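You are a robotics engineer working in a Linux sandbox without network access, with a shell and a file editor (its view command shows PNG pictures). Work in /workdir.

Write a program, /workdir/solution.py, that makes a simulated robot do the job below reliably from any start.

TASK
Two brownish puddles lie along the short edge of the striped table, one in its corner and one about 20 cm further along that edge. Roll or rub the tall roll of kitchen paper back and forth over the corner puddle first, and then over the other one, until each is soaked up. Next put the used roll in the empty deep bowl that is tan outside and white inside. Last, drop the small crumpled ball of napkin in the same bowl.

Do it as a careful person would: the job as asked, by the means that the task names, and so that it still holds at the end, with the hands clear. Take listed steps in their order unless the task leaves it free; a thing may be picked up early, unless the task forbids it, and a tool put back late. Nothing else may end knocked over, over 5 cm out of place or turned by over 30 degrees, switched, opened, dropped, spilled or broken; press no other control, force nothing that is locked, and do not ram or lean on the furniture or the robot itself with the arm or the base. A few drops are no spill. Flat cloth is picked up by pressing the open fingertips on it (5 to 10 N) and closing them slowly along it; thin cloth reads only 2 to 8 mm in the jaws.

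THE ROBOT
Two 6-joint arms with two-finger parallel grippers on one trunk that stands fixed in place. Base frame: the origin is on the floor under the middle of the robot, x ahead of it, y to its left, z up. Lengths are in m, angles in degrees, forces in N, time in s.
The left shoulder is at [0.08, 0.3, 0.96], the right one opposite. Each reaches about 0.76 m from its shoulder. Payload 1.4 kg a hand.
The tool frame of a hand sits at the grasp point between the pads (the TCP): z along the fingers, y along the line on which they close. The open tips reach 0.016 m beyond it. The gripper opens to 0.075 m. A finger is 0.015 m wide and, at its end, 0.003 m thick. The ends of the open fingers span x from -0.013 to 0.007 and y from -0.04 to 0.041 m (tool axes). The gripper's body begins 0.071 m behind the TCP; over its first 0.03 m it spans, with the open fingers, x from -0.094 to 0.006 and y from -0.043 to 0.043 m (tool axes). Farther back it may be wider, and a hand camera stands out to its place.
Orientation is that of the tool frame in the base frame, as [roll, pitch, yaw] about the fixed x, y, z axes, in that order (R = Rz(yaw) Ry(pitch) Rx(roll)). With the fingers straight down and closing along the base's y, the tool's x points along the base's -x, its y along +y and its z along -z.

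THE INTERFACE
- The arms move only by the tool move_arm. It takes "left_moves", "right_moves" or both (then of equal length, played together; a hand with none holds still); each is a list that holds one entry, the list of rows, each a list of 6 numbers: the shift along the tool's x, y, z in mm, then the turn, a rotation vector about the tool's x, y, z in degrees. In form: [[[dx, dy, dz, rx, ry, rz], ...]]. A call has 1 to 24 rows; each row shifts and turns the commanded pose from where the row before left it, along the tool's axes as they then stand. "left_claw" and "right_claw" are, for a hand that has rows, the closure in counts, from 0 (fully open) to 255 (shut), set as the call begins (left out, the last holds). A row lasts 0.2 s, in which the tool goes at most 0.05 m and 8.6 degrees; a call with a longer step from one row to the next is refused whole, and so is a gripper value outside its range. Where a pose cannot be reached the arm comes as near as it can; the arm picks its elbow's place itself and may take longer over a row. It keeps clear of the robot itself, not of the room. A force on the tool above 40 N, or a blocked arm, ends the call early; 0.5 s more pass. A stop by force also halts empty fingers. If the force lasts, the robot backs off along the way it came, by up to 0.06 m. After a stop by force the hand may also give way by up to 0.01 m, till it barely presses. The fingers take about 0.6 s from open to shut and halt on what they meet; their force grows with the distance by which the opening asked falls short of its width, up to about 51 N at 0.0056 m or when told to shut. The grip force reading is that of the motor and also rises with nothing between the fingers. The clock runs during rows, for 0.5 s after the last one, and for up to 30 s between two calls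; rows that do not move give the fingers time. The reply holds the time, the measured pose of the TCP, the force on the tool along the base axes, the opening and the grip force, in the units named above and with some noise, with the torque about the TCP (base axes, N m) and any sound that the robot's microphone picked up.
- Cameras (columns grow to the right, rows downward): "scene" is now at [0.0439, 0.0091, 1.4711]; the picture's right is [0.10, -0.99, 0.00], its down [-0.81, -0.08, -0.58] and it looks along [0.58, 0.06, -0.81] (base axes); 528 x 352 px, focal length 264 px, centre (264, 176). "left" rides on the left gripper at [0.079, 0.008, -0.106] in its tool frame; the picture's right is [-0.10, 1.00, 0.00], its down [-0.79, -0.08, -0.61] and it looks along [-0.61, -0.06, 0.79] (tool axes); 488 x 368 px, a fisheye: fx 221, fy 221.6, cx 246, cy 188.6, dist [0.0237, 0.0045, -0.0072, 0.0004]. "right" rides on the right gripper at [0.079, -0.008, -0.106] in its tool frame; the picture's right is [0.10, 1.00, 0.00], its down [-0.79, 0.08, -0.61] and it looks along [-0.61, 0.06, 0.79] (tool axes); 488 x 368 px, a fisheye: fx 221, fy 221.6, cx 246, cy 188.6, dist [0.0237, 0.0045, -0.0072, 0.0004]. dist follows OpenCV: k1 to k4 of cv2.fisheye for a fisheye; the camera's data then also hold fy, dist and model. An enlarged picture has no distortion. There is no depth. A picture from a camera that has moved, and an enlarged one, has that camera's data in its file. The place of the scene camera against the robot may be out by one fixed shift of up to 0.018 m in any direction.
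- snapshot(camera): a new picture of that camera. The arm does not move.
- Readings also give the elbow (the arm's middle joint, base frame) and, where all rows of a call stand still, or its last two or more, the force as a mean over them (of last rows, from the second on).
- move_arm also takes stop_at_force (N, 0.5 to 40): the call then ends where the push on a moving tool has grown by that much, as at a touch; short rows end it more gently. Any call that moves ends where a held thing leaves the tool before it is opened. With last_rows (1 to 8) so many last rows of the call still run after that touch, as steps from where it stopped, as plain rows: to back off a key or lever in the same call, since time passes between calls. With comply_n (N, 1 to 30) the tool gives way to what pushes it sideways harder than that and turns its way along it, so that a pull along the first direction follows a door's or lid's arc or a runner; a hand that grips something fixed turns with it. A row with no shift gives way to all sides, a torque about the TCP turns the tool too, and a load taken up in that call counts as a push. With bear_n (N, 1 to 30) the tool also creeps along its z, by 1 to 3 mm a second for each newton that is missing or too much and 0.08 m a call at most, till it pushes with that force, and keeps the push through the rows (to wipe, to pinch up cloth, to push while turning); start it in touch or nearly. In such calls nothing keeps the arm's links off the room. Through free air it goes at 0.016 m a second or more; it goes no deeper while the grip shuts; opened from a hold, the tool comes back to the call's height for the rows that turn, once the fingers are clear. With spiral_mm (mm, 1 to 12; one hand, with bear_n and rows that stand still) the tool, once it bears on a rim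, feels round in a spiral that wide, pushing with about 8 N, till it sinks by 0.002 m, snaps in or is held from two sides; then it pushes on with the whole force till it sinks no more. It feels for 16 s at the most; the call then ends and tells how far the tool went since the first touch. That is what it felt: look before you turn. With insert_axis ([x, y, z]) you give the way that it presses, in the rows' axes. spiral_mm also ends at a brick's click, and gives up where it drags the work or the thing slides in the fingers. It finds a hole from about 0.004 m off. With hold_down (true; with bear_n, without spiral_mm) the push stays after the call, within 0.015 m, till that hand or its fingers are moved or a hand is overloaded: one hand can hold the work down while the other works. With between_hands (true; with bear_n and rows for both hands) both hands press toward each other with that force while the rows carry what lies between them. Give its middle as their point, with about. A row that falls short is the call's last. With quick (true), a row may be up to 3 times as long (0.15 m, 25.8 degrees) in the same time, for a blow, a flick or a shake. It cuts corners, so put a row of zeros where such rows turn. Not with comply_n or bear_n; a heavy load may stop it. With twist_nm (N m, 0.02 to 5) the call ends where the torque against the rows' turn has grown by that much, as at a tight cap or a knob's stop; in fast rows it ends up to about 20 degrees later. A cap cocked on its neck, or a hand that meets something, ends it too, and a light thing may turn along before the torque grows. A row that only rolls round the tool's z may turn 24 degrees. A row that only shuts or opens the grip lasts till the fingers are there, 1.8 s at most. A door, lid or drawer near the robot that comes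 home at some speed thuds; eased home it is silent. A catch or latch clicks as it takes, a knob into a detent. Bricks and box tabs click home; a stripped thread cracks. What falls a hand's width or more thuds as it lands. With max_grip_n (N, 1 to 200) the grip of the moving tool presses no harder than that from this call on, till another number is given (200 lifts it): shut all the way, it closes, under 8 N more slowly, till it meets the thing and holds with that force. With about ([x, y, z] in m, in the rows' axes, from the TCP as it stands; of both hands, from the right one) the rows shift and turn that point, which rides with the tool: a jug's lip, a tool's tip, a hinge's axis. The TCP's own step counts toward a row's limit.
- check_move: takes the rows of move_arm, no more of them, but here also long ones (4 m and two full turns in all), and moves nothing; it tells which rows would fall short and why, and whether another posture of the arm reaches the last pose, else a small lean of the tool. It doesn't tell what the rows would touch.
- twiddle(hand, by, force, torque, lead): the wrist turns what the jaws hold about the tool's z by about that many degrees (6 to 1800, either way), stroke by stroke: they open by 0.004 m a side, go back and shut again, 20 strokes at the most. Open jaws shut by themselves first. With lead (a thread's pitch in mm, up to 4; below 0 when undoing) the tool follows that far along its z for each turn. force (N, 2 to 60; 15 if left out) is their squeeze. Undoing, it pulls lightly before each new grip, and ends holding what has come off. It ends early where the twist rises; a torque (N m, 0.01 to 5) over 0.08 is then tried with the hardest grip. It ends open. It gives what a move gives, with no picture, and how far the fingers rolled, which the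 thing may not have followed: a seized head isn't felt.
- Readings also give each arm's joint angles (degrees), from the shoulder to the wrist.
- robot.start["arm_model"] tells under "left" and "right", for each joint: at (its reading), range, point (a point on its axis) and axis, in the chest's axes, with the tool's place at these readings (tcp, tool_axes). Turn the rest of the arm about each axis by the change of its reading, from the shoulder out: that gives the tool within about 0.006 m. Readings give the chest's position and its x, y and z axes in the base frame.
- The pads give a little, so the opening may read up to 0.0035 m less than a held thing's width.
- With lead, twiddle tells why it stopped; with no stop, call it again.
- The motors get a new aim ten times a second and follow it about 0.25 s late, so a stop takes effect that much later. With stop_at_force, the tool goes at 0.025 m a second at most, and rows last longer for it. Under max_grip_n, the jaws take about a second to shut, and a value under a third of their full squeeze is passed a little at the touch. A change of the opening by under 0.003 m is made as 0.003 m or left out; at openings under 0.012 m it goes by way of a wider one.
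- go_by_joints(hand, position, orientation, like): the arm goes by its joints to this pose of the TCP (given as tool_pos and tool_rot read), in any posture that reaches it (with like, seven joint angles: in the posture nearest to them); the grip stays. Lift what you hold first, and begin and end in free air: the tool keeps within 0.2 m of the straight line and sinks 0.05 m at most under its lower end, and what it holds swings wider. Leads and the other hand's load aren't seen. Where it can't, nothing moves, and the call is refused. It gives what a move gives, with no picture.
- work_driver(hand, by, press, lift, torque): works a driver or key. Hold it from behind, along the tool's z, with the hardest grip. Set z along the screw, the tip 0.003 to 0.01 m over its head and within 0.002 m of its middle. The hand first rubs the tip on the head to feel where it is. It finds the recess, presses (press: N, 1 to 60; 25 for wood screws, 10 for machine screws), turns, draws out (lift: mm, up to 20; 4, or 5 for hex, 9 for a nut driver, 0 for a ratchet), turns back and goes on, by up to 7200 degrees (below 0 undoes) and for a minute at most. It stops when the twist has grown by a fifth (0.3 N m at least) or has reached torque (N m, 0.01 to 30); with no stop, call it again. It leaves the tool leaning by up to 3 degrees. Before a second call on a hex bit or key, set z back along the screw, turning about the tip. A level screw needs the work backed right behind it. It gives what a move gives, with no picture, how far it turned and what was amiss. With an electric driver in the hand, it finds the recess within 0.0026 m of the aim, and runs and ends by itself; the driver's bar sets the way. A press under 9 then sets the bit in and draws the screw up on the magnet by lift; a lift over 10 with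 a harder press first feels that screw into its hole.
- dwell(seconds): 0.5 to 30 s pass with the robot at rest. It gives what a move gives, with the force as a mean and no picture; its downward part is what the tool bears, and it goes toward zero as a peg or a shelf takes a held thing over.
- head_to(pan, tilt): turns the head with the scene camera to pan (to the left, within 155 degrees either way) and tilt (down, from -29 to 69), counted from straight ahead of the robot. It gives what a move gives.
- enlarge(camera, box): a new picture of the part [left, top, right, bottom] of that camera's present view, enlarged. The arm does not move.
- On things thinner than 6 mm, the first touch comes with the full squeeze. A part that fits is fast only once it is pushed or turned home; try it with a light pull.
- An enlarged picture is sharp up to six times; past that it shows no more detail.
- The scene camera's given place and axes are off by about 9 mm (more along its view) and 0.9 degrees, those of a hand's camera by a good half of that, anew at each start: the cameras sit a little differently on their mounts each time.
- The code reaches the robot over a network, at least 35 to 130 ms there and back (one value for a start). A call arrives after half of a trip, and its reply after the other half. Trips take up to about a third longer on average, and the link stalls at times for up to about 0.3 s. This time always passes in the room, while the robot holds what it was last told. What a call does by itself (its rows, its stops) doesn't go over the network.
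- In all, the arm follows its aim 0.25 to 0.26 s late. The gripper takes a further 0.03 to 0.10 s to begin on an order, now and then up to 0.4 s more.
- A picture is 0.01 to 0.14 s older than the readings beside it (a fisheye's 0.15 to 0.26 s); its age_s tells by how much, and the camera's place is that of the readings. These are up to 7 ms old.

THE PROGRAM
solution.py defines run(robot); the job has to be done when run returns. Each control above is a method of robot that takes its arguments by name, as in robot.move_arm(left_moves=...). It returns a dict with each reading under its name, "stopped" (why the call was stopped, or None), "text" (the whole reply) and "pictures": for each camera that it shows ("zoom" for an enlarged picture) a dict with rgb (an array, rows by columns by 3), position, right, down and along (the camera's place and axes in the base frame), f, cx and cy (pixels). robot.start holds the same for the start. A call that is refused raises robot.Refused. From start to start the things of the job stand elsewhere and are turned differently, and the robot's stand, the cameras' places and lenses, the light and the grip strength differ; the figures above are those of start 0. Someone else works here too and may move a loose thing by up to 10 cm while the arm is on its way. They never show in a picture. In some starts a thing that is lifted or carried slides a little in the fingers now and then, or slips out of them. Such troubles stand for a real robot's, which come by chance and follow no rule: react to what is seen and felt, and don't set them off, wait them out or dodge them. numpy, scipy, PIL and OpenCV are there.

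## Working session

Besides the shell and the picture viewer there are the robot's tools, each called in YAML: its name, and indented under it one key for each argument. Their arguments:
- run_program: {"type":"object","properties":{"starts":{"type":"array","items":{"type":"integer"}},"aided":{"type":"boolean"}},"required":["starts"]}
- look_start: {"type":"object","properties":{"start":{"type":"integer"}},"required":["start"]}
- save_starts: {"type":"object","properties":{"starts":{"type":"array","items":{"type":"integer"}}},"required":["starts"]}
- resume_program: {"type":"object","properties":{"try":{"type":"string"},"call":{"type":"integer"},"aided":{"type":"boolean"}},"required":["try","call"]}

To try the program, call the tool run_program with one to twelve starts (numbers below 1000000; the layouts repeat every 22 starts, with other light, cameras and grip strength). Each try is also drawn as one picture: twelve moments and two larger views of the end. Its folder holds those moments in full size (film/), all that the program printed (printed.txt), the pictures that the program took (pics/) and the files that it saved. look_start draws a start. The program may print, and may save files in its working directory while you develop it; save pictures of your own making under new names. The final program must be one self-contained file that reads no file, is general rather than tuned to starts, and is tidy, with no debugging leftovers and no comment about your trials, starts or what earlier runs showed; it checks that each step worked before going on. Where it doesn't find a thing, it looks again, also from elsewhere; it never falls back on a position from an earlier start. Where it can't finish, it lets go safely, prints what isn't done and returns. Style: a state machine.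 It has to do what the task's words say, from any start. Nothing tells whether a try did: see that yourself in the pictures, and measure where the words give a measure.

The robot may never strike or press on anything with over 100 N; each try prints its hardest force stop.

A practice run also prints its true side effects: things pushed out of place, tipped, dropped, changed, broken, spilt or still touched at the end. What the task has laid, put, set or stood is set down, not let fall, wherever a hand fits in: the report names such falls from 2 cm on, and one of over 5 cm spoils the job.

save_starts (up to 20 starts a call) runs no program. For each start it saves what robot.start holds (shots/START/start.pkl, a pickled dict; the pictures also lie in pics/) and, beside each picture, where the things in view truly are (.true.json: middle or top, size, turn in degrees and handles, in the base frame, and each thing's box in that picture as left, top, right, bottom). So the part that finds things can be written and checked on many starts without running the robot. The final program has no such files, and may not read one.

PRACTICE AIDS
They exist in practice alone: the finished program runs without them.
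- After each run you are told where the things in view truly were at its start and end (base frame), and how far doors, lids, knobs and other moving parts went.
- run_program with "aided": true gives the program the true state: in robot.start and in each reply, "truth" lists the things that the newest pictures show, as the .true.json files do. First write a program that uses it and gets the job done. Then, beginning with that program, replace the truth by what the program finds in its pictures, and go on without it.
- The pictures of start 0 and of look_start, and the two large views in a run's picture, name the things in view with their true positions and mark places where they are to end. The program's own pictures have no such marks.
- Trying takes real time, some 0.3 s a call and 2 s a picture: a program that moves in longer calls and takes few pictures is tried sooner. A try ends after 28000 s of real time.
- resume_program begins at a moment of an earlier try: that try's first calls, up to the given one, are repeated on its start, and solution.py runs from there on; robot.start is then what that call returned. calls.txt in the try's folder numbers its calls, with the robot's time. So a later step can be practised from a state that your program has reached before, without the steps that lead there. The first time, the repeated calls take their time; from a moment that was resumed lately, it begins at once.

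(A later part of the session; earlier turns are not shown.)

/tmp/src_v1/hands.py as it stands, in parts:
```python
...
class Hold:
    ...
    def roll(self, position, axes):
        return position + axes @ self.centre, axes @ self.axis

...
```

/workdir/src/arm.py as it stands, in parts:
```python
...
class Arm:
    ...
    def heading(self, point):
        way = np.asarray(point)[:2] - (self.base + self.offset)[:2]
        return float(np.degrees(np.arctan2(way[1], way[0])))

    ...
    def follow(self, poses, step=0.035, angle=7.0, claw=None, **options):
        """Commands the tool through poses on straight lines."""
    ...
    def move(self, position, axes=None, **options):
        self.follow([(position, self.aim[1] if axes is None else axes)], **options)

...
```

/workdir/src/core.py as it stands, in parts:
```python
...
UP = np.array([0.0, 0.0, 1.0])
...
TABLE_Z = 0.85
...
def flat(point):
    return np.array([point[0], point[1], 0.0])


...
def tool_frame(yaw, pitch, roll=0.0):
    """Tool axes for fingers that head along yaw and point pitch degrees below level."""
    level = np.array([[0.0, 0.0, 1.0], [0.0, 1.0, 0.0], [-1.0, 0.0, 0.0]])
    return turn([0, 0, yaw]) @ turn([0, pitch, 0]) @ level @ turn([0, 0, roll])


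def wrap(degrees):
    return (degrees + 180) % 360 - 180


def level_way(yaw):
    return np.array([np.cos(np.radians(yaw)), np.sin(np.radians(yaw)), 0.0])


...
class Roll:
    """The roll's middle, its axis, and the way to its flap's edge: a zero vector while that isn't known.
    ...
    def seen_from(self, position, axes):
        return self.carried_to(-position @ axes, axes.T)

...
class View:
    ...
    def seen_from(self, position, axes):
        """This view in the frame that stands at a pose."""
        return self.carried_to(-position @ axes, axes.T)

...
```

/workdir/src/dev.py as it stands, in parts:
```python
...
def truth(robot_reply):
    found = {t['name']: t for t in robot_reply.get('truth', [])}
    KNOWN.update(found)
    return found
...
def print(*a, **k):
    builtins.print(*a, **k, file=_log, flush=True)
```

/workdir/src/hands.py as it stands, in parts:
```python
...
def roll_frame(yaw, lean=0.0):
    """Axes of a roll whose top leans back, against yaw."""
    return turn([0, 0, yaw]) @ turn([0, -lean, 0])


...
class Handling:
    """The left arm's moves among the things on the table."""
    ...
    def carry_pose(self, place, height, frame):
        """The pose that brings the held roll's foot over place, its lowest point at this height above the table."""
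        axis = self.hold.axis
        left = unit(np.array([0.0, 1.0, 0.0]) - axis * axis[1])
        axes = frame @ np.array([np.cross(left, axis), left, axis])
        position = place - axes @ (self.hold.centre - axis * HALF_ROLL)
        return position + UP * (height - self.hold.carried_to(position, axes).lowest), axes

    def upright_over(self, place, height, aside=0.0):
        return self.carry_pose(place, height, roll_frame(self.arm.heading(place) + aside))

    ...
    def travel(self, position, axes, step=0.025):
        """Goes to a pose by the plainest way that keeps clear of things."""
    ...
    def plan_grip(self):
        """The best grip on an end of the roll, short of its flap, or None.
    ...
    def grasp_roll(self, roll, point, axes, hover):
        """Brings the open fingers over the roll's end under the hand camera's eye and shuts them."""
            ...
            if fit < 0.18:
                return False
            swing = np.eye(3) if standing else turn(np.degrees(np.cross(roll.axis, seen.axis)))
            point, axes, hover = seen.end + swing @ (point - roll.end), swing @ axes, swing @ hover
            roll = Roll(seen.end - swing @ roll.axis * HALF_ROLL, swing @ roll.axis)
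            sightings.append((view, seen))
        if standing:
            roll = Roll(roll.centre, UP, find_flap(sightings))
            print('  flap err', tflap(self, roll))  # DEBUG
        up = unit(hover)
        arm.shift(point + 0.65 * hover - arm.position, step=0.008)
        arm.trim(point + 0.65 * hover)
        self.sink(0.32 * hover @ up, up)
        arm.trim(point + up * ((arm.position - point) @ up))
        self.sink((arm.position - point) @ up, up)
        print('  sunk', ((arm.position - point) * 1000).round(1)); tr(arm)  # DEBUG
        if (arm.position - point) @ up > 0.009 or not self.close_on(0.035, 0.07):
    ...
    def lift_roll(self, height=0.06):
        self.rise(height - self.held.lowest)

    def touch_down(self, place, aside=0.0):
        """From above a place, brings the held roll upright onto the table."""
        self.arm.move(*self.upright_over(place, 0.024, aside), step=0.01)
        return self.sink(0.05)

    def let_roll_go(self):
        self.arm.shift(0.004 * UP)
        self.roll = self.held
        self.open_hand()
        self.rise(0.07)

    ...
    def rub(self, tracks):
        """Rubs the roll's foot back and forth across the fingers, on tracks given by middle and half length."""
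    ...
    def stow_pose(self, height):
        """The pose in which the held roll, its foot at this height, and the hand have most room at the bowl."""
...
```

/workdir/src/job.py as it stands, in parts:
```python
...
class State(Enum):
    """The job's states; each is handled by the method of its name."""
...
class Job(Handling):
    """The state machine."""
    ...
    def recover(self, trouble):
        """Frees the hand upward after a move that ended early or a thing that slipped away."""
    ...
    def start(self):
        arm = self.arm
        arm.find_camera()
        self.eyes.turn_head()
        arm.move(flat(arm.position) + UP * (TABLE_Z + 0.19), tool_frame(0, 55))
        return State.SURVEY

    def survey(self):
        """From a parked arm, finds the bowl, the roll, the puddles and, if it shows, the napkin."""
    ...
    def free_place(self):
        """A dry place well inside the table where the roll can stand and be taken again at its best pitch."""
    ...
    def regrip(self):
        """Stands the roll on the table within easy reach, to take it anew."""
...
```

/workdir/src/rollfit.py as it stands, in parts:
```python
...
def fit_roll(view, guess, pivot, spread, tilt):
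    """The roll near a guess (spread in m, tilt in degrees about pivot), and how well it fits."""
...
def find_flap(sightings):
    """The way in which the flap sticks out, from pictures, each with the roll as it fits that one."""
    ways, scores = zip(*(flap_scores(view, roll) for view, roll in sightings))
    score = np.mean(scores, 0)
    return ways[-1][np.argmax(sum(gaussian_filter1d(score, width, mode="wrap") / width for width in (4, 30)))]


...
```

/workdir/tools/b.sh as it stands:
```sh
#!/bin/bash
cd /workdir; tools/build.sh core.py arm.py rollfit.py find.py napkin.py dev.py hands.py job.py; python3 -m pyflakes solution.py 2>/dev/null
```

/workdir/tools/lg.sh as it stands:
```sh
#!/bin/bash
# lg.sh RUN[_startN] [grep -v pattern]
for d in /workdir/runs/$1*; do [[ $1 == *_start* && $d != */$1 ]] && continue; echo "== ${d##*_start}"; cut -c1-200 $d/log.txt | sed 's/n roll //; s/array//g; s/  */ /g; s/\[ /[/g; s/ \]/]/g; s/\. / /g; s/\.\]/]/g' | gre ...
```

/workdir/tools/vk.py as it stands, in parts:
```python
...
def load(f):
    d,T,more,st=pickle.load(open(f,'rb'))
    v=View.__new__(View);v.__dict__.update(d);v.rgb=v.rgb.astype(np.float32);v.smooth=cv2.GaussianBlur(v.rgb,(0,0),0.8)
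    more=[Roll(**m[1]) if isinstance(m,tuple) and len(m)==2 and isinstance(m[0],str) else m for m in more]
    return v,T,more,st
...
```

```bash
cd /workdir; tools/lg.sh 020_start10 'napkin[?!]|see bowl|standing|study|puddles|bowl \[|see roll|near|roll in bowl|off \[' | head -40; grep -l "IN HAND" runs/0*/log.txt | while read f; do echo $f $(grep -c "roll IN HAND" $f) $(grep -c Lost $f); done | tail -40
```

```text
== 10
START 0
SURVEY 3
CALIBRATE 5
 shift [9.1 8.557 0.003] cal -0.6 1.6
SURVEY 17
TAKE_ROLL 18
 plan [0.974 -0.228 0] [0 0 1] -8.0 0.002
 sunk [0.4 0.1 -0.1]
 true [0.793, 0.126, 0.949] tilt 0 in hand [90.2 4.5 -14.5]
 hold [88.7 -0.2 -13.8] 0.0532
 check hold 0.23 pitch -7 -8 depth 16 14 err old [-0 -4] new [-1 -12]
REGRIP 44
 check hold 0.26 pitch -7 -7 depth 16 15 err old [2 -3] new [7 -10]
 ~ 50 IN HAND [93 4 -15] -> [89 2 -17] tilt 1 gap 0.0529
TAKE_ROLL 60
 plan [0.97 -0.243 0] [0 0 1] 36.0 0.002
 sunk [-0.5 0.2 0.9]
 true [0.604, 0.166, 0.949] tilt 0 in hand [74.4 -0.1 50.8]
 hold [75.3 0.6 51.6] 0.0529
 check hold 0.21 pitch 36 49 depth 16 19 err old [1 -1] new [19 -10]
RUB 81
 check hold 0.31 pitch 36 53 depth 16 21 err old [1 -0] new [30 -4]
 touched -0.0012 0.002
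CHECK_PUDDLE 106
 wet 0 1.0 []
RUB 108
 check hold 0.28 pitch 36 33 depth 16 15 err old [3 -3] new [-2 -2]
 touched 0.0003 0.006
CHECK_PUDDLE 132
 wet 43 1.0 [([24., -39])]
RUB 134
 check hold 0.3 pitch 36 35 depth 16 16 err old [3 -3] new [2 -6]
 ~ 143 IN HAND [75 2 51] -> [79 2 48] tilt 1 gap 0.0502
 touched 0.001 0.006
CHECK_PUDDLE 148
 wet 0 1.0 []
RAKE 151
 lookout [0.569 0.292 1.11] [0.719 -0.01 -0.695] 152 173 68
 rake [20 0.06 -15 0.032 0.009 0.054]
runs/019_start1/log.txt 9 0
runs/019_start12/log.txt 3 0
runs/019_start14/log.txt 4 0
runs/019_start17/log.txt 5 0
runs/019_start18/log.txt 1 0
runs/019_start21/log.txt 1 0
runs/020_start1/log.txt 7 0
runs/020_start10/log.txt 5 1
runs/020_start100/log.txt 4 0
runs/020_start102/log.txt 4 0
runs/020_start103/log.txt 11 0
runs/020_start104/log.txt 2 0
runs/020_start105/log.txt 14 2
runs/020_start12/log.txt 11 0
runs/020_start17/log.txt 22 0
runs/020_start21/log.txt 1 0
runs/020_start7/log.txt 5 0
runs/021_start103/log.txt 4 0
runs/021_start105/log.txt 18 0
runs/021_start12/log.txt 2 1
runs/021_start17/log.txt 21 0
```

```bash
cd /workdir; cat src/exp6.py src/exp7.py src/exp8.py | head -140
```

```text
def calibrate(arm, fits):
    def corrected():
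        out = []
        for reading, c, ax in fits:
            p, R = arm.to_true(*reading); out.append((p+R@c, R@ax))
        return out
    def res(d):
        arm.calibrate(*d)
        return np.concatenate([np.r_[(c[2]-TABLE_Z-0.099)/0.002, np.degrees(ax[:2])/1.5] for c, ax in corrected()])
    arm.calibrate(*least_squares(res, [arm.bend, arm.twist], loss='soft_l1', diff_step=None).x)
    return corrected()[-1]
def best_pitch(arm, point, yaw, most, least=-14):
    return next((p for p in range(most, least, -2) if arm.spare(point, tool_frame(yaw, p)) > 0.002), least)
def shallow(robot, arm, roll, fits, most=10):
    yaw = arm.heading(roll); u = turn([0, 0, yaw])[:, 0]
    c = np.r_[roll[:2], TABLE_Z+0.099]
    if not fits:
        for d, pitch in ((0.15, 35), (0.11, 25)):
            arm.move(c-u*d+0.07*UP, tool_frame(yaw, pitch))
            c, ax, val = fit_roll(arm.look(), c, UP, arm.position, 0.02 if not fits else 0.006, 4 if not fits else 2)
            fits.append((arm.reading, (c-arm.position)@arm.axes, ax@arm.axes))
            c, ax = calibrate(arm, fits); print('fit', c, np.degrees(ax[:2]), round(val, 2), 'cal', arm.bend, arm.twist)
    top = c+UP*0.099
    pitch = best_pitch(arm, top-u*0.006-UP*0.005, yaw, most); R = tool_frame(yaw, pitch)
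    drop = 0.007*np.cos(np.radians(pitch))+0.010*np.sin(np.radians(pitch))
    for d in (0.07, 0.055):
        g = top-UP*(0.0135-drop)-u*0.004
        arm.move(g-u*d, R); arm.trim(g-u*d)
        c, ax, val = fit_roll(arm.look(), top-UP*0.099, UP, top, 0.004, 1.0); top = c+ax*0.099
        print('top', top, np.degrees(ax[:2]), round(val, 2))
    g = top-UP*(0.0135-drop)-u*0.004
    for d in (0.055, 0.028, 0.014, 0.0):
        if d < 0.05: arm.shift(u*((g-u*d-arm.position)@u), step=0.008)
        arm.trim(g-u*d); show(f'in {d}', arm)
    tr(arm)
    arm.grip(255); show('shut', arm); tr(arm)
    return (c-arm.position)@arm.axes, ax@arm.axes, pitch
def run(robot):
    T = truth(robot.start); arm = Arm(robot, 'left')
    arm.camera_shift = camera_shift([(arm.view_of(robot.start['pictures']['left'], arm.reading), arm.position, arm.axes)])
    roll = np.array(T['kitchen roll']['centre']); bowl = np.array(T['enamel bowl']['centre'])
    arm.move([0.36, 0.3, 1.05], tool_frame(0, 55))
    robot.head_to(pan=8, tilt=48)
    c, ax, pitch = shallow(robot, arm, roll, []); print('pitch', pitch, 'in hand', c*1000, ax)
    arm.look()
    R0 = arm.axes; yaw0 = arm.heading(roll); z0 = arm.position[2]; u = turn([0, 0, yaw0])[:, 0]
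    P = bowl[:2]+[-0.065, 0.37]
    def pose(xy, dz):
        R = turn([0, 0, arm.heading(xy)-yaw0])@R0
        return np.r_[xy-(R@c)[:2], z0+dz], R
    arm.move(arm.aim[0]+0.03*UP-0.02*u, step=0.01); show('lift', arm); tr(arm)
    arm.move(*pose(roll[:2]-u[:2]*0.04, 0.06), step=0.01); show('lift', arm); tr(arm)
    arm.move(*pose(P, 0.06), step=0.02); show('over', arm); tr(arm)
    for dz in (0.01, -0.01):
        arm.move(*pose(P, dz), step=0.005); show(f'dz {dz}', arm); tr(arm)
    for dx in (0, 0.02, -0.02):
        for dy in (0.03, -0.03):
            arm.move(*pose(P+[dx, dy], -0.01), step=0.012)
        show('rub', arm); tr(arm)
    arm.move(*pose(P+[0.0, 0.0], 0.03), step=0.02); tr(arm)
    arm.move(*pose(P+[0.0, -0.1], 0.05), step=0.02); tr(arm)
    for k in range(4): arm.move(*pose(P+[0.0, -0.1+0.03*(k%2)], 0.05), step=0.004); tr(arm)
    zoom_at(robot, np.r_[P+[0, -0.05], 0.85], 4)
def get_working_grip(robot):
    T = truth(robot.start); job = Handling(robot); arm = job.arm
    arm.camera_shift = camera_shift([(arm.view_of(robot.start['pictures']['left'], arm.reading), arm.position, arm.axes)])
    job.roll = np.array(T['kitchen roll']['centre']), UP; job.bowl = np.array(T['enamel bowl']['centre'])
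    job.napkin = np.array(T['crumpled napkin']['centre'])
    arm.move([0.36, 0.3, 1.05], tool_frame(0, 55))
    robot.head_to(pan=8, tilt=48)
    P = job.bowl[:2]+[-0.065, 0.37]
    for k in range(4):
        ev = job.study_roll()
        v = View(zoom_at(robot, job.roll[0], 4)['pictures']['zoom'])
        c, ax, q = fit_roll(v, job.roll[0], UP, job.roll[0], 0.015, 0.7); ev = ev+flap_scores(v, c, ax)*(q > 0.25)
        flaps = FLAP_WAYS[ev > ev.max()-1.5]
        t = tr(arm, fresh=True)
        yaw, pitch, deep = job.plan_grip(flaps)
        print('flaps', flaps, round(ev.max(), 1), 'true', wrap(t['yaw']-47), 'plan', round(yaw), pitch, deep, 'alpha', round(wrap(t['yaw']-47-yaw)), 'cal', round(arm.bend, 1), round(arm.twist, 1))
        ok = job.grasp_standing_roll(yaw, pitch, deep)
        good = deep and pitch >= WORK_PITCH-6 and flap_leaves_room(flaps-yaw, False).all()
        job.hold = Hold(arm, *job.roll, good)
        if good: break
        need = wrap(25-(FLAP_WAYS[np.argmax(ev)]-yaw))
        job.stand_roll(P, np.clip(need, -50, 50))
    return job, P
def run(robot):
    job, P = get_working_grip(robot); arm = job.arm
    job.lift_roll(0.07); tr(arm)
    job.travel(*job.held_pose(P, 0.07)); tr(arm)
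    pickle.dump((arm.bend, arm.twist, arm.camera_shift, arm.command, job.hold.centre, job.hold.axis, arm.home, job.bowl), open('state.pkl', 'wb'))
PARK = np.array([0.33, 0.42, 1.08]), tool_frame(25, 50)
def true_napkin(job):
    for k in range(2):
        t = truth(job.robot.snapshot(camera='scene' if k == 0 else 'left')).get('crumpled napkin')
        if t: return np.array(t['centre'])
    print('napkin not in truth')
def run(robot):
    T = truth(robot.start); job = Handling(robot); arm = job.arm
    arm.camera_shift = camera_shift([(arm.view_of(robot.start['pictures']['left'], arm.reading), arm.position, arm.axes)])
    job.roll = np.array(T['kitchen roll']['centre']), UP; job.bowl = np.array(T['enamel bowl']['centre'])
    job.napkin = np.array(T['crumpled napkin']['centre'])
    arm.move([0.36, 0.3, 1.05], tool_frame(0, 55))
    robot.head_to(pan=8, tilt=48)
    job.study_roll()
    print('grasp', job.grasp_standing_roll())
    job.lift_roll(0.07)
    if job.hold.pitch < 28:
        spots = [job.bowl+[x, y, 0] for x, y in ((0.03, 0.3), (0.0, 0.29), (0.04, 0.36))]
        place = max(spots, key=lambda p: np.linalg.norm((p-job.napkin)[:2]))
        print('down', job.touch_down(place)); tr(arm)
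        job.let_go_upward(); tr(arm)
        job.roll = flat(job.roll[0])+STANDING, UP
        print('grasp', job.grasp_standing_roll())
        job.lift_roll(0.07)
    arm.look()
    ring = np.array([0.045*level_way(a) for a in range(0, 360, 30)])
    for off in ([-0.065, 0.37, 0], [-0.07, 0.185, 0]):
        print('rub', job.rub(flat(job.bowl+off)+ring))
    arm.look(); zoom_at(robot, flat(job.bowl)+[-0.065, 0.28, TABLE_Z+0.05], 3)
    for k in range(5):
        m = job.plan_pinch(job.napkin)[0]
        print('napkin', job.napkin, 'margin', round(m, 3))
        if m > 0.002: break
        job.rake(0.06)
        job.napkin = true_napkin(job)
    job.set_roll_in_bowl()
    job.napkin = true_napkin(job)
    print('pinched', job.pinch_napkin())
    job.drop_napkin()
    job.travel(*PARK)
    zoom_at(robot, job.bowl, 4); zoom_at(robot, flat(job.bowl)+[-0.065, 0.28, TABLE_Z], 4)
```

```bash
cd /workdir; cat > src/exp10.py <<'E'

def inhand(job, tag):
    job.arm.follow([job.arm.aim])
    t = truth(job.arm.reply).get('kitchen roll')
    if t: print('   >>', tag, ((t['centre']-job.arm.position)@job.arm.axes*1000).round(), 'tilt', t['tilt'], 'gap', job.arm.gap, 't', round(job.arm.reply['time_s']))
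def watch(arm): truth(arm.reply)
def run(robot):
    global GRIP_DEPTH
    job = Job(robot); arm = job.arm
    state = State.START
    while state != State.TAKE_ROLL: state = getattr(job, state.value)()
    job.grasp_roll(*job.plan_grip()); job.lift_roll(0.05); job.regrip(); job.survey()
    for k in range(12):
        GRIP_DEPTH = (0.017, 0.034)[k % 2]
        print('>> DEPTH', GRIP_DEPTH)
        try:
            if not job.grasp_roll(*job.plan_grip()):
                print('>> no grasp'); job.survey(); continue
            job.lift_roll(0.05)
            place = job.free_place(); place = job.puddles[0] + [0.07, -0.08, 0]
            ref = job.upright_over(place, 0.05)
            job.travel(*ref); inhand(job, 'ref ')
            for _ in range(2):
                arm.move(*job.carry_pose(place + [0.08, -0.03, 0], 0.05, roll_frame(arm.heading(place), 25))); arm.follow([arm.aim]*20)
                arm.move(*ref)
            inhand(job, 'lean')
            job.check_hold = lambda: True
            ahead = 0.027 * level_way(arm.heading(place))
            job.rub([(place, 0.028), (place + ahead, 0.022), (place - ahead, 0.022)]*2)
            arm.move(*ref); inhand(job, 'rub ')
            del job.check_hold
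            aside = (0, -50)[k % 2]
            job.travel(*job.upright_over(place, 0.05, aside)); job.touch_down(place, aside); job.let_roll_go()
            job.survey()
        except (Lost, Blocked) as e:
            print('>> TROUBLE', repr(e)); job.recover(e); job.survey()
            if job.roll is None or job.roll.axis[2] < 1: return
E
tools/build.sh core.py arm.py rollfit.py find.py napkin.py dev.py hands.py job.py exp10.py
```

```text
(no output)
```

run_program:
  starts: [3,5]
  aided: true

```text
start 3: the program ran to its end; ended at 1201 s after 817 calls; force stops 0; side effects: none; picture: runs/022_start3/film.png
truly, at the start (base frame, m): kitchen roll middle [0.604, 0.133, 0.949], turned 99.0 degrees; enamel bowl middle [0.54, -0.18, 0.915], turned -90.0 degrees; crumpled napkin middle [0.641, -0.016, 0.87], turned 104.0 degrees; dough crate middle [0.625, -0.445, 0.896], turned -86.0 degrees; striped cloth middle [0.627, -0.439, 0.946], its own corners [[0.396, -0.29, 0.926], [0.431, -0.621, 0.93], [0.844, -0.589, 0.931], [0.815, -0.274, 0.907]], 92% lying open
truly, at the end (base frame, m): kitchen roll middle [0.548, 0.125, 0.949], turned -179.0 degrees; enamel bowl middle [0.54, -0.18, 0.915], turned -90.0 degrees; crumpled napkin middle [0.641, -0.016, 0.87], turned 104.0 degrees; dough crate middle [0.625, -0.445, 0.896], turned -86.0 degrees; striped cloth middle [0.627, -0.439, 0.946], its own corners [[0.396, -0.29, 0.926], [0.431, -0.621, 0.93], [0.844, -0.589, 0.931], [0.815, -0.273, 0.907]], 92% lying open
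truly, parts that move: red storage box latch turns from 0 (shut) to 80 (open) degrees: -0 at the start, -0 to -0 on the way, -0 at the end

start 5: the program ran to its end; ended at 1054 s after 780 calls; force stops 0; side effects: none; picture: runs/022_start5/film.png
truly, at the start (base frame, m): kitchen roll middle [0.625, 0.139, 0.949], turned 132.0 degrees; enamel bowl middle [0.49, -0.18, 0.915], turned -90.0 degrees; crumpled napkin middle [0.563, 0.007, 0.87], turned 159.0 degrees; striped cloth middle [0.578, -0.44, 0.946], its own corners [[0.347, -0.287, 0.933], [0.383, -0.62, 0.925], [0.793, -0.589, 0.928], [0.764, -0.273, 0.908]], 92% lying open; dough crate middle [0.575, -0.445, 0.896], turned -86.0 degrees
truly, at the end (base frame, m): kitchen roll middle [0.497, 0.12, 0.949], turned -47.0 degrees; enamel bowl middle [0.49, -0.18, 0.915], turned -90.0 degrees; crumpled napkin middle [0.563, 0.007, 0.87], turned 159.0 degrees; striped cloth middle [0.578, -0.44, 0.946], its own corners [[0.347, -0.287, 0.933], [0.383, -0.62, 0.925], [0.793, -0.589, 0.928], [0.764, -0.273, 0.908]], 92% lying open; dough crate middle [0.575, -0.445, 0.896], turned -86.0 degrees
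truly, parts that move: red storage box latch turns from 0 (shut) to 80 (open) degrees: -0 at the start, -0 to -0 on the way, -0 at the end; red storage box lid turns from 0 (shut) to 110 (open) degrees: -0 at the start, -0 to -0 on the way, -0 at the end
```

```bash
cd /workdir; for s in 3 5; do echo == $s; tools/lg.sh 022_start$s | grep -E '>>|flap err|sunk' | tail -n +3| sed 's/ *>> //; s/tilt [0-9]* //; s/gap 0.0//; s/flap err/flap/' | tr '\n' ' ' | sed 's/DEPTH/\n/g'; echo; done
```

```text
== 3

 0.017  flap (-14, 28)  sunk [-1.5 0.3 -0.1] ref [82 -2 39] 502 t 84 lean [85 -5 33] 499 t 99 rub [86 -5 34] 499 t 140 
 0.034  flap (-11, 24)  sunk [-0.3 -0.2 -0.2] ref [62 -4 33] 494 t 181 lean [63 -3 32] 494 t 197 rub [62 -4 33] 494 t 239 
 0.017  flap (2, -27)  sunk [1 -0.7 0.5] ref [80 -1 37] 526 t 282 lean [81 -2 32] 522 t 298 rub [83 -4 29] 522 t 340 
 0.034  flap (2, -25)  sunk [-0.1 -1 -1.9] ref [63 -5 30] 518 t 381 lean [63 -4 30] 518 t 396 rub [64 -5 27] 518 t 439 
 0.017  flap (2, -72)  sunk [-0.4 -0.7 -0.2] ref [82 -2 37] 502 t 486 lean [86 -4 35] 498 t 502 rub [86 -4 35] 498 t 542 
 0.034  flap (2, -68)  sunk [3 -4.3 -0.2] ref [67 1 25] 593 t 591 lean [69 4 24] 58 t 606 rub [71 6 22] 566 t 648 
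 0.017  flap (6, -127)  sunk [0.1 0.5 -1] ref [80 -2 40] 523 t 690 lean [80 -3 40] 523 t 706 rub [81 -5 38] 523 t 746 
 0.034  flap (7, -125)  sunk [0.8 0.3 -0.8] ref [67 -4 26] 499 t 791 lean [68 -4 27] 497 t 807 rub [72 -5 30] 496 t 848 
 0.017  flap (-1, -162)  sunk [0.9 0.2 0.3] ref [81 -3 40] 499 t 890 lean [81 -3 39] 499 t 906 rub [81 -4 38] 498 t 948 
 0.034  flap (-1, -160)  sunk [4.5 -0.3 1.1] ref [68 -4 26] 499 t 995 lean [68 -4 27] 499 t 1011 rub [68 -4 24] 498 t 1052 
 0.017  flap (3, 150)  sunk [0.1 -0 -1.7] ref [82 -0 30] 528 t 1097 lean [82 -3 30] 528 t 1113 rub [83 -4 27] 526 t 1154 
 0.034  flap (2, 153)  sunk [5.3 -0.5 17.6] no grasp 
== 5

 0.017  flap (0, 69)  sunk [1.2 -0.5 -1.5] ref [80 -1 37] 502 t 85 lean [80 -1 36] 499 t 101 rub [81 -3 33] 499 t 141 
 0.034  flap (-1, 68)  sunk [1.2 -0.4 0.9] ref [67 -2 27] 499 t 186 lean [67 -2 28] 499 t 202 rub [67 -3 26] 499 t 242 
 0.017  flap (26, 17)  sunk [-0.9 -0.2 1.2] ref [85 0 33] 497 t 288 lean [84 -1 33] 497 t 303 rub [86 -3 30] 497 t 343 
 0.034  flap (-15, 18)  sunk [1.1 -0.3 -1.5] ref [65 -1 27] 499 t 390 lean [65 -1 27] 499 t 405 rub [66 -3 26] 499 t 446 
 0.017  flap (3, -32)  sunk [-1.2 0.4 0] ref [81 -1 38] 535 t 491 lean [81 -1 38] 535 t 506 rub [85 -3 30] 532 t 548 
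 0.034  flap (3, -29)  sunk [-1 0.8 0.1] ref [62 -2 32] 524 t 592 lean [61 -2 32] 524 t 608 rub [64 -4 29] 524 t 649 
 0.017  flap (2, -76)  sunk [1.4 -0.6 -1.7] ref [82 -1 34] 499 t 696 lean [81 -2 34] 499 t 711 rub [83 -3 31] 497 t 752 
 0.034  flap (2, -75)  sunk [4.6 -2.4 13.7] no grasp 
 0.017  flap (1, -75)  sunk [-1.7 0.3 0.1] ref [81 -1 39] 502 t 826 lean [81 -0 39] 502 t 842 rub [84 -5 34] 499 t 883 
 0.034  flap (3, -70)  sunk [2.2 -2.3 18.2] no grasp 
 0.017  flap (1, -72)  sunk [-0.1 0.2 -2] ref [81 -4 35] 497 t 953 lean [81 -2 36] 497 t 968 rub [84 -3 31] 497 t 1010 
 0.034  flap (0, -71)  sunk [1.4 -1.2 14.2] no grasp 
```

```bash
cd /workdir; for d in runs/02[012]_*; do echo $d $(stat -c %y $d/solution.py | cut -c12-19) first $(ls -l --time-style=full-iso $d/v001* | awk '{print substr($7,1,8)}') end $(stat -c %y $d/film.png | cut -c12-19) $(tail -1 $d/calls.txt); done; ls -l --time-style=full-iso runs/022_start3/v0[0-2]* | awk '{print substr($7,1,8), $9}' | cut -c1-8,25- | tr '\n' ' '
```

```text
runs/020_start1 11:33:19 first 11:33:34 end 00:00:00 212 242.2 s move_arm
runs/020_start10 11:33:22 first 11:33:38 end 00:00:00 273 257.9 s move_arm
runs/020_start100 11:32:05 first 11:32:22 end 00:00:00 229 281.6 s move_arm
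runs/020_start101 11:30:57 first 11:31:12 end 00:00:00 159 196.0 s move_arm
runs/020_start102 11:30:56 first 11:31:13 end 00:00:00 155 187.5 s move_arm
runs/020_start103 11:32:09 first 11:32:25 end 00:00:00 210 258.3 s move_arm
runs/020_start104 11:32:13 first 11:32:33 end 00:00:00 134 163.0 s move_arm
runs/020_start105 11:30:55 first 11:31:11 end 00:00:00 331 325.6 s move_arm
runs/020_start12 11:32:01 first 11:32:17 end 00:00:00 226 271.7 s move_arm
runs/020_start17 11:33:31 first 11:33:46 end 00:00:00 391 439.8 s move_arm
runs/020_start21 11:33:16 first 11:33:32 end 00:00:00 182 212.2 s move_arm
runs/020_start7 11:30:55 first 11:31:11 end 00:00:00 168 211.0 s move_arm
runs/021_start103 12:33:14 first 12:33:28 end 00:00:00 162 188.4 s move_arm
runs/021_start105 12:33:10 first 12:33:26 end 00:00:00 421 474.1 s move_arm
runs/021_start12 12:33:10 first 12:33:28 end 00:00:00 579 698.4 s move_arm
runs/021_start17 12:33:12 first 12:33:28 end 00:00:00 404 441.9 s move_arm
runs/022_start3 13:12:17 first 13:12:42 end 00:00:00 817 1201.2 s enlarge
runs/022_start5 13:12:19 first 13:12:37 end 00:00:00 780 1053.9 s enlarge
13:12:42/v001_survey.pkl 13:12:44/v002_roll.pkl 13:12:47/v003_roll.pkl 13:13:06/v004_study.pkl 13:13:18/v005_study.pkl 13:13:28/v006_roll.pkl 13:13:32/v007_survey.pkl 13:13:34/v008_roll.pkl 13:13:35/v009_nap.pkl 13:13:37/v010_napz.pkl 13:14:08/v011_near.pkl 13:14:30/v012_near.pkl 13:15:28/v013_side.pkl 13:15:37/v014_hold.pkl 13:16:34/v015_survey.pkl 13:16:37/v016_roll.pkl 13:16:38/v017_nap.pkl 13:16:41/v018_napz.pkl 13:16:58/v019_near.pkl 13:17:08/v020_near.pkl 13:21:05/v021_survey.pkl 13:21:08/v022_roll.pkl 13:21:08/v023_nap.pkl 13:21:11/v024_napz.pkl 13:21:31/v025_near.pkl 13:21:43/v026_near.pkl 13:25:34/v027_survey.pkl 13:25:36/v028_roll.pkl 13:25:36/v029_nap.pkl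 
```

```bash
cd /workdir; for d in runs/0{18,19,20,21,22}_*; do s=${d##*_start}; echo $((s%22)) $s $(grep -h " cal " $d/log.txt 2>/dev/null| head -1 | sed 's/.*cal/cal/') "inhand" $(grep -c "roll IN HAND" $d/log.txt 2>/dev/null); done | sort -n; grep -h TROUBLE runs/0{19,20,21}_*/log.txt | grep -v "out of reach" | cut -c1-130
```

```text
1 1 cal -3.9 2.2 inhand 7
1 1 cal -3.9 2.6 inhand 9
2 2 cal 5.3 1.6 inhand 0
3 3 cal 0.3 1.8 inhand 0
5 5 cal -2.9 -5.1 inhand 0
7 7 cal 2.7 -0.9 inhand 5
7 7 inhand 0
10 10 cal -0.6 1.6 inhand 5
10 10 cal -0.6 1.7 inhand 0
11 11 cal -1.0 -2.9 inhand 0
12 100 cal -0.4 1.0 inhand 4
12 12 cal -0.3 1.3 inhand 11
12 12 cal -0.4 1.0 inhand 3
12 12 cal -0.5 1.1 inhand 2
13 101 cal -1.5 -1.6 inhand 0
14 102 cal 1.6 -1.3 inhand 4
14 14 cal 1.8 -0.5 inhand 4
15 103 cal 4.3 1.4 inhand 11
15 103 cal 4.3 1.7 inhand 4
16 104 cal -0.0 -3.1 inhand 2
17 105 cal 7.4 -4.8 inhand 14
17 105 cal 7.5 -4.7 inhand 18
17 17 cal 7.4 -5.0 inhand 5
17 17 cal 7.5 -5.2 inhand 22
17 17 cal 7.5 -5.4 inhand 21
18 18 cal 0.9 2.2 inhand 1
21 21 cal -2.4 2.1 inhand 1
21 21 cal -2.8 1.9 inhand 1
TROUBLE Lost() [0.622 0.105 1.141] time_s: 184.6 left_tool_pos: [0.6222, 0.1051, 1.1386] left_tool_rot: [-161.4, 74.9, 157.7] left
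TROUBLE Blocked('stopped in row 1 (left hand): the arm was blocked; the commanded pose is now the measured one') [ 0.66  -0.063  1
TROUBLE Blocked('stopped in row 3 (left hand): the arm was blocked; the commanded pose is now the measured one') [ 0.663 -0.066  1
TROUBLE again Lost()
TROUBLE Lost() [0.331 0.421 1.076] time_s: 262.1 left_tool_pos: [0.3229, 0.432, 1.1006] left_tool_rot: [174.7, 46.9, -162.3] left_
TROUBLE Blocked('stopped in row 1 (left hand): the arm was blocked; the commanded pose is now the measured one') [ 0.677 -0.055  1
TROUBLE Blocked('stopped in row 1 (left hand): the arm was blocked; the commanded pose is now the measured one') [ 0.677 -0.056  1
TROUBLE Blocked('stopped in row 1 (left hand): the arm was blocked; the commanded pose is now the measured one') [ 0.677 -0.055  1
TROUBLE Blocked('stopped in row 1 (left hand): the arm was blocked; the commanded pose is now the measured one') [ 0.674 -0.053  1
TROUBLE Blocked('stopped in row 1 (left hand): the arm was blocked; the commanded pose is now the measured one') [ 0.668 -0.05   1
TROUBLE Blocked('stopped in row 1 (left hand): the arm was blocked; the commanded pose is now the measured one') [ 0.666 -0.052  1
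TROUBLE Blocked('stopped in row 3 (left hand): the arm was blocked; the commanded pose is now the measured one') [ 0.667 -0.053  1
TROUBLE Blocked('stopped in row 1 (left hand): the arm was blocked; the commanded pose is now the measured one') [ 0.67  -0.114  1
TROUBLE Blocked('stopped in row 1 (left hand): the arm was blocked; the commanded pose is now the measured one') [ 0.653 -0.075  1
TROUBLE Lost() [ 0.563 -0.056  1.046] time_s: 130.0 left_tool_pos: [0.5634, -0.0556, 1.0436] left_tool_rot: [-177.2, 60.9, 148.6] 
TROUBLE Blocked('stopped in row 1 (left hand): the arm was blocked; the commanded pose is now the measured one') [ 0.682 -0.061  1
```

```bash
cd /workdir; cat > solution.py <<'E'
import numpy as np
from scipy.spatial.transform import Rotation
def run(robot):
    s, c = np.sin(np.radians(28)), np.cos(np.radians(28))
    def show(r):
        t = {t['name']: t for t in r.get('truth', [])}.get('kitchen roll')
        R = Rotation.from_euler('xyz', r['left_tool_rot'], degrees=True).as_matrix()
        print(r['time_s'], r['left_tool_pos'], r['left_finger_gap'], r['left_ft_force'], t and (((np.array(t['centre'])-r['left_tool_pos'])@R*1000).round(), t['centre'], t['tilt']), r['stopped'])
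    show(robot.start)
    side = lambda d, n: [[0, d/n, 0, 0, 0, 0]]*n
    out = lambda d, n: [[-s*d/n, 0, c*d/n, 0, 0, 0]]*n
    stroke = [side(22, 2), side(-44, 4), side(44, 4), side(-44, 4), side(22, 2)]
    for rows in [out(27, 3)] + stroke + [out(-54, 5)] + stroke + [out(54, 5)] + stroke:
        show(robot.move_arm(left_moves=[rows]))
E
```

```text
(no output)
```

resume_program:
  try: "021_start12"
  call: 110
  aided: true

```text
start 12: the program ran to its end; ended at 150 s after 18 calls; force stops 0; side effects: kitchen roll is still touched; picture: runs/023_start12/film.png
truly, at the start (base frame, m): kitchen roll middle [0.727, 0.164, 0.949], turned -162.0 degrees; enamel bowl middle [0.59, -0.23, 0.915], turned -90.0 degrees; crumpled napkin middle [0.752, -0.033, 0.87], turned 48.0 degrees; dough crate middle [0.675, -0.495, 0.896], turned -86.0 degrees; dough crate lid middle [0.675, -0.495, 0.945], turned -86.0 degrees; striped cloth middle [0.678, -0.49, 0.946], its own corners [[0.447, -0.337, 0.933], [0.483, -0.67, 0.925], [0.893, -0.639, 0.928], [0.864, -0.323, 0.908]], 92% lying open
truly, at the end (base frame, m): kitchen roll middle [0.546, -0.05, 0.952], turned 130.0 degrees; enamel bowl middle [0.59, -0.23, 0.915], turned -90.0 degrees; crumpled napkin middle [0.752, -0.033, 0.87], turned 48.0 degrees; dough crate middle [0.675, -0.495, 0.896], turned -86.0 degrees; dough crate lid middle [0.675, -0.495, 0.945], turned -86.0 degrees; striped cloth middle [0.678, -0.49, 0.946], its own corners [[0.447, -0.337, 0.933], [0.483, -0.67, 0.925], [0.893, -0.639, 0.928], [0.864, -0.323, 0.908]], 92% lying open
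truly, parts that move: red storage box latch turns from 0 (shut) to 80 (open) degrees: -0 at the start, -0 to -0 on the way, -0 at the end; red storage box lid turns from 0 (shut) to 110 (open) degrees: -0 at the start, -0 to -0 on the way, -0 at the end
125.8 [0.5464, -0.0389, 1.0415] 0.0537 [1.3, -1.4, 0.1] (array([85., -7., 34.]), [0.532, -0.041, 0.951], 3) None
127.0 [0.5668, -0.0475, 1.0418] 0.0537 [-7.4, 4.7, -3.7] (array([85., -7., 35.]), [0.552, -0.049, 0.951], 3) None
128.0 [0.5805, -0.0302, 1.0417] 0.0537 [-10.7, 4.7, -4.9] (array([85., -6., 34.]), [0.566, -0.031, 0.951], 3) None
129.9 [0.5603, -0.0599, 1.0425] 0.0513 [-3.3, 3.1, -2.0] (array([88., -5., 31.]), [0.544, -0.056, 0.951], 4) None
131.3 [0.5777, -0.0352, 1.0439] 0.051 [1.5, -2.1, 2.2] (array([ 89., -11.,  31.]), [0.556, -0.039, 0.952], 7) None
132.7 [0.5598, -0.0618, 1.0436] 0.051 [-2.9, 2.2, -1.1] (array([89., -7., 31.]), [0.542, -0.06, 0.951], 5) None
133.7 [0.5683, -0.0506, 1.0435] 0.051 [-9.4, 5.7, -4.0] (array([ 88., -10.,  30.]), [0.547, -0.052, 0.952], 6) None
135.3 [0.5297, -0.021, 1.0435] 0.051 [6.7, -6.2, 2.8] (array([ 88., -11.,  31.]), [0.51, -0.024, 0.952], 5) None
136.3 [0.5382, -0.0062, 1.043] 0.051 [1.3, -2.6, 1.5] (array([ 88., -10.,  30.]), [0.518, -0.009, 0.952], 6) None
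137.7 [0.5196, -0.0313, 1.0431] 0.051 [-0.4, 1.7, -1.4] (array([88., -6., 31.]), [0.504, -0.029, 0.951], 4) None
139.1 [0.5378, -0.0043, 1.0434] 0.051 [-1.3, -0.5, -1.9] (array([ 88., -10.,  31.]), [0.518, -0.007, 0.952], 6) None
140.7 [0.5186, -0.0311, 1.0432] 0.051 [-0.5, 1.5, -2.7] (array([88., -6., 31.]), [0.502, -0.028, 0.951], 4) None
141.7 [0.5241, -0.0222, 1.0432] 0.051 [0.2, -2.3, 0.4] (array([ 88., -10.,  30.]), [0.504, -0.024, 0.952], 6) None
143.3 [0.5656, -0.0459, 1.0434] 0.051 [-10.8, 6.1, -4.7] (array([ 88., -10.,  31.]), [0.545, -0.047, 0.952], 6) None
144.3 [0.5794, -0.027, 1.0435] 0.051 [-7.8, 4.4, -2.9] (array([88., -9., 31.]), [0.559, -0.028, 0.952], 6) None
145.8 [0.5588, -0.0595, 1.0435] 0.051 [-7.0, 6.1, -3.5] (array([88., -6., 31.]), [0.541, -0.057, 0.952], 5) None
147.2 [0.5806, -0.0279, 1.0434] 0.051 [-7.3, 3.6, -3.2] (array([88., -9., 30.]), [0.56, -0.028, 0.952], 5) None
148.5 [0.5589, -0.06, 1.0436] 0.051 [-2.6, 3.7, -1.1] (array([88., -6., 31.]), [0.541, -0.057, 0.952], 5) None
149.6 [0.567, -0.0491, 1.0438] 0.051 [-1.0, 0.8, -0.6] (array([ 89., -10.,  30.]), [0.546, -0.05, 0.952], 6) None
```

```bash
cd /workdir; tools/b.sh; cat tools/lib.py | head -40; cat > tools/t11.py <<'E'
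import sys, os, pickle, json, builtins
os.chdir('/tmp'); sys.path.insert(0,'/workdir')
import solution as S
from solution import *
S.print=lambda *a,**k: out.append(a)
class R: pass
seen=set()
for s in range(22):
    r=R(); r.start=pickle.load(open(f'/workdir/shots/{s}/start.pkl','rb'))
    T={t['name']:t for t in (lambda j: j if isinstance(j,list) else j['things'])(json.load(open(f'/workdir/shots/{s}/pics/000_scene.true.json')))}
    h=Handling(r); h.bowl=flat(T['enamel bowl']['centre'])+UP*TABLE_Z
    key=tuple(h.bowl.round(2))
    if key in seen: continue
    seen.add(key)
    line=f"{s} r={np.linalg.norm((h.bowl-h.arm.base)[:2]):.2f}"
    for pitch,depth,rel in ((28,17,20),(28,26,20),(28,32,20),(28,32,-150),(36,32,20)):
        axes=tool_frame(0,pitch); past=0.002
        lift=(0.007-past*np.sin(np.radians(pitch)))/np.cos(np.radians(pitch))-depth/1000
        roll=Roll(np.zeros(3),UP,level_way(rel)); h.hold=roll.seen_from(roll.end+[past,0,lift],axes)
        out=[]; h.stow_pose(0.005); line+=' | '+' '.join(str(int(x)) for x in out[0][1])
    builtins.print(line)
E
python3 tools/t11.py
```

```text
import sys,time,pickle,json,glob,os;sys.path.insert(0,'/workdir/tools')
from mont import mont
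import numpy as np,cv2
def src(*names): return ''.join(open(f'/workdir/src/{n}.py').read() for n in names)
def pic(path):
    d=json.load(open(path[:-4]+'.json'));d['rgb']=cv2.imread(path)[:,:,::-1].copy();return d
def bgr(v): return np.clip(v.rgb,0,255)[:,:,::-1].astype(np.uint8).copy()
def dots(im,px,c=(0,255,0),r=1):
    for u in np.reshape(px,(-1,2)):
        if np.all(np.abs(u)<5000): cv2.circle(im,(int(u[0]*16),int(u[1]*16)),int(16*r),c,-1,cv2.LINE_AA,4)
    return im
np.set_printoptions(precision=2,suppress=True,linewidth=200)
0 r=0.64 | 12 -7 4 24 0 | 12 -7 4 24 0 | 12 -7 4 24 0 | 6 16 0 18 0 | 12 -7 4 24 0
2 r=0.68 | 12 -7 4 24 0 | 12 -7 4 24 0 | 12 -7 4 24 0 | 6 16 0 18 0 | 12 -7 4 24 0
5 r=0.64 | 12 -7 4 24 0 | 12 -7 4 24 0 | 12 -7 4 24 0 | 6 16 0 18 0 | 12 -7 4 24 0
8 r=0.61 | 12 -7 4 24 0 | 12 -7 4 24 0 | 12 -7 4 24 0 | 6 16 0 18 0 | 12 -7 4 24 0
9 r=0.71 | 12 -7 4 24 0 | 12 -7 4 24 0 | 12 -7 4 24 0 | 12 16 0 17 0 | 15 -8 0 24 0
10 r=0.68 | 15 -7 -4 24 0 | 15 -7 -4 24 0 | 15 -7 -4 24 0 | 9 16 0 18 0 | 15 -7 -4 24 0
11 r=0.75 | 15 -8 0 24 0 | 15 -8 0 24 0 | 15 -8 0 24 0 | 18 24 0 13 0 | 21 0 -8 22 0
17 r=0.72 | 12 -7 4 24 0 | 12 -7 4 24 0 | 12 -7 4 24 0 | 12 14 -8 17 0 | 15 -8 0 24 0
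```

```bash
cd /workdir; ls runs/021_start12/*lying* | head -2; ls runs/0{19,20}*/*lying* | head; tools/lg.sh 020_start10 'napkin[?!]|see bowl|study|puddles|bowl \[' | tail -32; cat tools/vk.py
```

```text
runs/021_start12/v027_lying.pkl
runs/021_start12/v035_lying.pkl
runs/020_start10/v038_lying.pkl
runs/020_start10/v045_lying.pkl
runs/020_start10/v052_lying.pkl
runs/020_start10/v059_lying.pkl
runs/020_start10/v066_lying.pkl
runs/020_start10/v073_lying.pkl
runs/020_start10/v080_lying.pkl
runs/020_start10/v087_lying.pkl
runs/020_start10/v094_lying.pkl
runs/020_start10/v101_lying.pkl
 see roll [0.742 0.052 0.88] [-0.927 0.374 0.019] 0.46 err [1 4]
TAKE_ROLL 225
SURVEY 225
 standing [0.73 -0.29 0.949] 0.63
 lying [0.768 0.045 0.884] [-0.891 0.454 0] 0.98 err [27 -3]
 see roll [0.739 0.05 0.885] [-0.926 0.378 0.013] 0.45 err [-2 2]
TAKE_ROLL 231
SURVEY 231
 standing [0.605 -0.05 0.949] 0.71
 see roll [0.63 -0.059 0.931] [-0.002 0.023 1] 0.09 err [-111 -107]
 lying [0.765 0.04 0.883] [-0.951 0.309 0] 0.99 err [24 -8]
 see roll [0.74 0.051 0.883] [-0.926 0.377 0.014] 0.45 err [-1 3]
TAKE_ROLL 236
SURVEY 236
 standing [0.6 -0.055 0.949] 0.73
 see roll [0.587 -0.06 0.955] [0.011 -0.006 1] 0.06 err [-154 -108]
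 lying [0.765 0.044 0.883] [-0.951 0.309 0] 0.98 err [24 -4]
 see roll [0.744 0.053 0.878] [-0.929 0.371 0.013] 0.43 err [3 5]
TAKE_ROLL 242
SURVEY 242
 standing [0.73 -0.29 0.949] 0.63
 lying [0.769 0.048 0.883] [-0.891 0.454 0] 0.98 err [28 0]
 see roll [0.741 0.05 0.883] [-0.924 0.381 0.008] 0.46 err [-0 2]
TAKE_ROLL 247
SURVEY 247
 standing [0.6 -0.05 0.949] 0.7
 see roll [0.61 -0.059 0.949] [-0.014 0.009 1] 0.05 err [-131 -107]
 lying [0.769 0.04 0.883] [-0.951 0.309 0] 0.98 err [28 -8]
 see roll [0.742 0.051 0.881] [-0.928 0.372 0.018] 0.47 err [1 3]
TAKE_ROLL 252
Not done: the roll is not in the bowl
Not done: the napkin is not in the bowl
# vk.py COLS SCALE files(.pkl) -> view/m.png with true napkin circled
import sys;sys.path.insert(0,'/workdir/tools')
from lib import *
exec(src('core','arm','rollfit','find','napkin'))
def load(f):
    d,T,more,st=pickle.load(open(f,'rb'))
    v=View.__new__(View);v.__dict__.update(d);v.rgb=v.rgb.astype(np.float32);v.smooth=cv2.GaussianBlur(v.rgb,(0,0),0.8)
    more=[Roll(**m[1]) if isinstance(m,tuple) and len(m)==2 and isinstance(m[0],str) else m for m in more]
    return v,T,more,st
if __name__=='__main__':
    ims=[]
    for f in sys.argv[3:]:
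        v,T,more,st=load(f);im=bgr(v)
        if 'crumpled napkin' in T:
            c=np.array(T['crumpled napkin']['centre']);face=np.array(across(unit(c-v.origin)))
            dots(im,v.project(c+ring([0.04],16)[:,:2]@face),(255,0,255),1)
        cv2.putText(im,f.split('start')[-1][:-4],(3,14),0,0.5,(0,255,255),1);ims.append(im)
    mont(ims,'/workdir/view/m.png',int(sys.argv[1]),float(sys.argv[2]))ls: cannot access 'runs/019*/*lying*': No such file or directory
```

```bash
cd /workdir; cat > tools/t12.py <<'E'
from vk import *
errs=[]
for d in sorted(glob.glob('/workdir/runs/02[12]_*')):
    files=sorted(glob.glob(d+'/v*.pkl')); line=[]
    last=None
    for i,f in enumerate(files):
        if f.endswith('_roll.pkl'): last=f
        if f.endswith('_near.pkl') and files[i+1].endswith('_near.pkl') and last:
            v,T,more,st=load(last)
            t=T['kitchen roll']
            if t['tilt']>3: continue
            roll,fit=fit_roll(v,*more)
            S=[(v,roll)]
            for g in files[i:i+2]:
                v2,_,m2,_=load(g); S.append((v2,fit_roll(v2,*m2)[0]))
            e=[round(wrap(np.degrees(np.arctan2(*find_flap(s)[1::-1]))-t['yaw']+47)) for s in (S[:1],S[:2],S)]
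            rel=round(wrap(t['yaw']-47-np.degrees(np.arctan2(t['centre'][1]-0.3,t['centre'][0]-0.06))))
            errs.append((rel,*e,round(fit,2)))
            last=None
for e in sorted(errs): print(e, end=' ')
E
cd tools; time python3 t12.py
```

```text
(-178, 11, 1, 1, 0.45) (-162, 1, 0, -1, 0.33) (-160, 2, -1, -1, 0.39) (-156, 145, 2, 1, 0.42) (-156, 150, 150, 0, 0.43) (-126, 2, 1, 6, 0.38) (-125, 2, 3, 7, 0.38) (-111, 1, 4, 4, 0.46) (-110, 0, 1, 2, 0.39) (-76, 6, 4, 2, 0.42) (-75, 5, 3, 2, 0.39) (-75, 6, 2, 1, 0.4) (-72, 8, 3, 2, 0.42) (-71, 11, 2, 0, 0.41) (-71, 13, 2, 1, 0.42) (-69, 6, 3, 3, 0.4) (-69, 12, 3, 3, 0.4) (-68, 6, 2, 2, 0.41) (-68, 6, 2, 2, 0.43) (-32, 3, 3, 3, 0.38) (-32, 3, 3, 3, 0.41) (-31, 2, 2, 2, 0.37) (-29, 3, 3, 3, 0.38) (-26, 1, 1, 2, 0.36) (-25, 2, 2, 2, 0.38) (7, -22, -22, -21, 0.44) (7, -21, -21, -21, 0.43) (17, 43, -5, 26, 0.39) (18, -15, -15, -15, 0.39) (24, 10, -6, -11, 0.37) (28, 6, -9, -14, 0.39) (68, -64, -1, -1, 0.38) (69, 0, 0, -1, 0.34) (70, 1, 1, 0, 0.32) (101, 0, 0, 0, 0.43) (123, -8, 35, 37, 0.51) (150, 2, 2, 3, 0.38) (153, 3, 1, 2, 0.37) (162, 3, 2, 1, 0.4) (163, -62, 3, 3, 0.47) 
real	1m16.157s
user	1m14.287s
sys	0m3.741s
```

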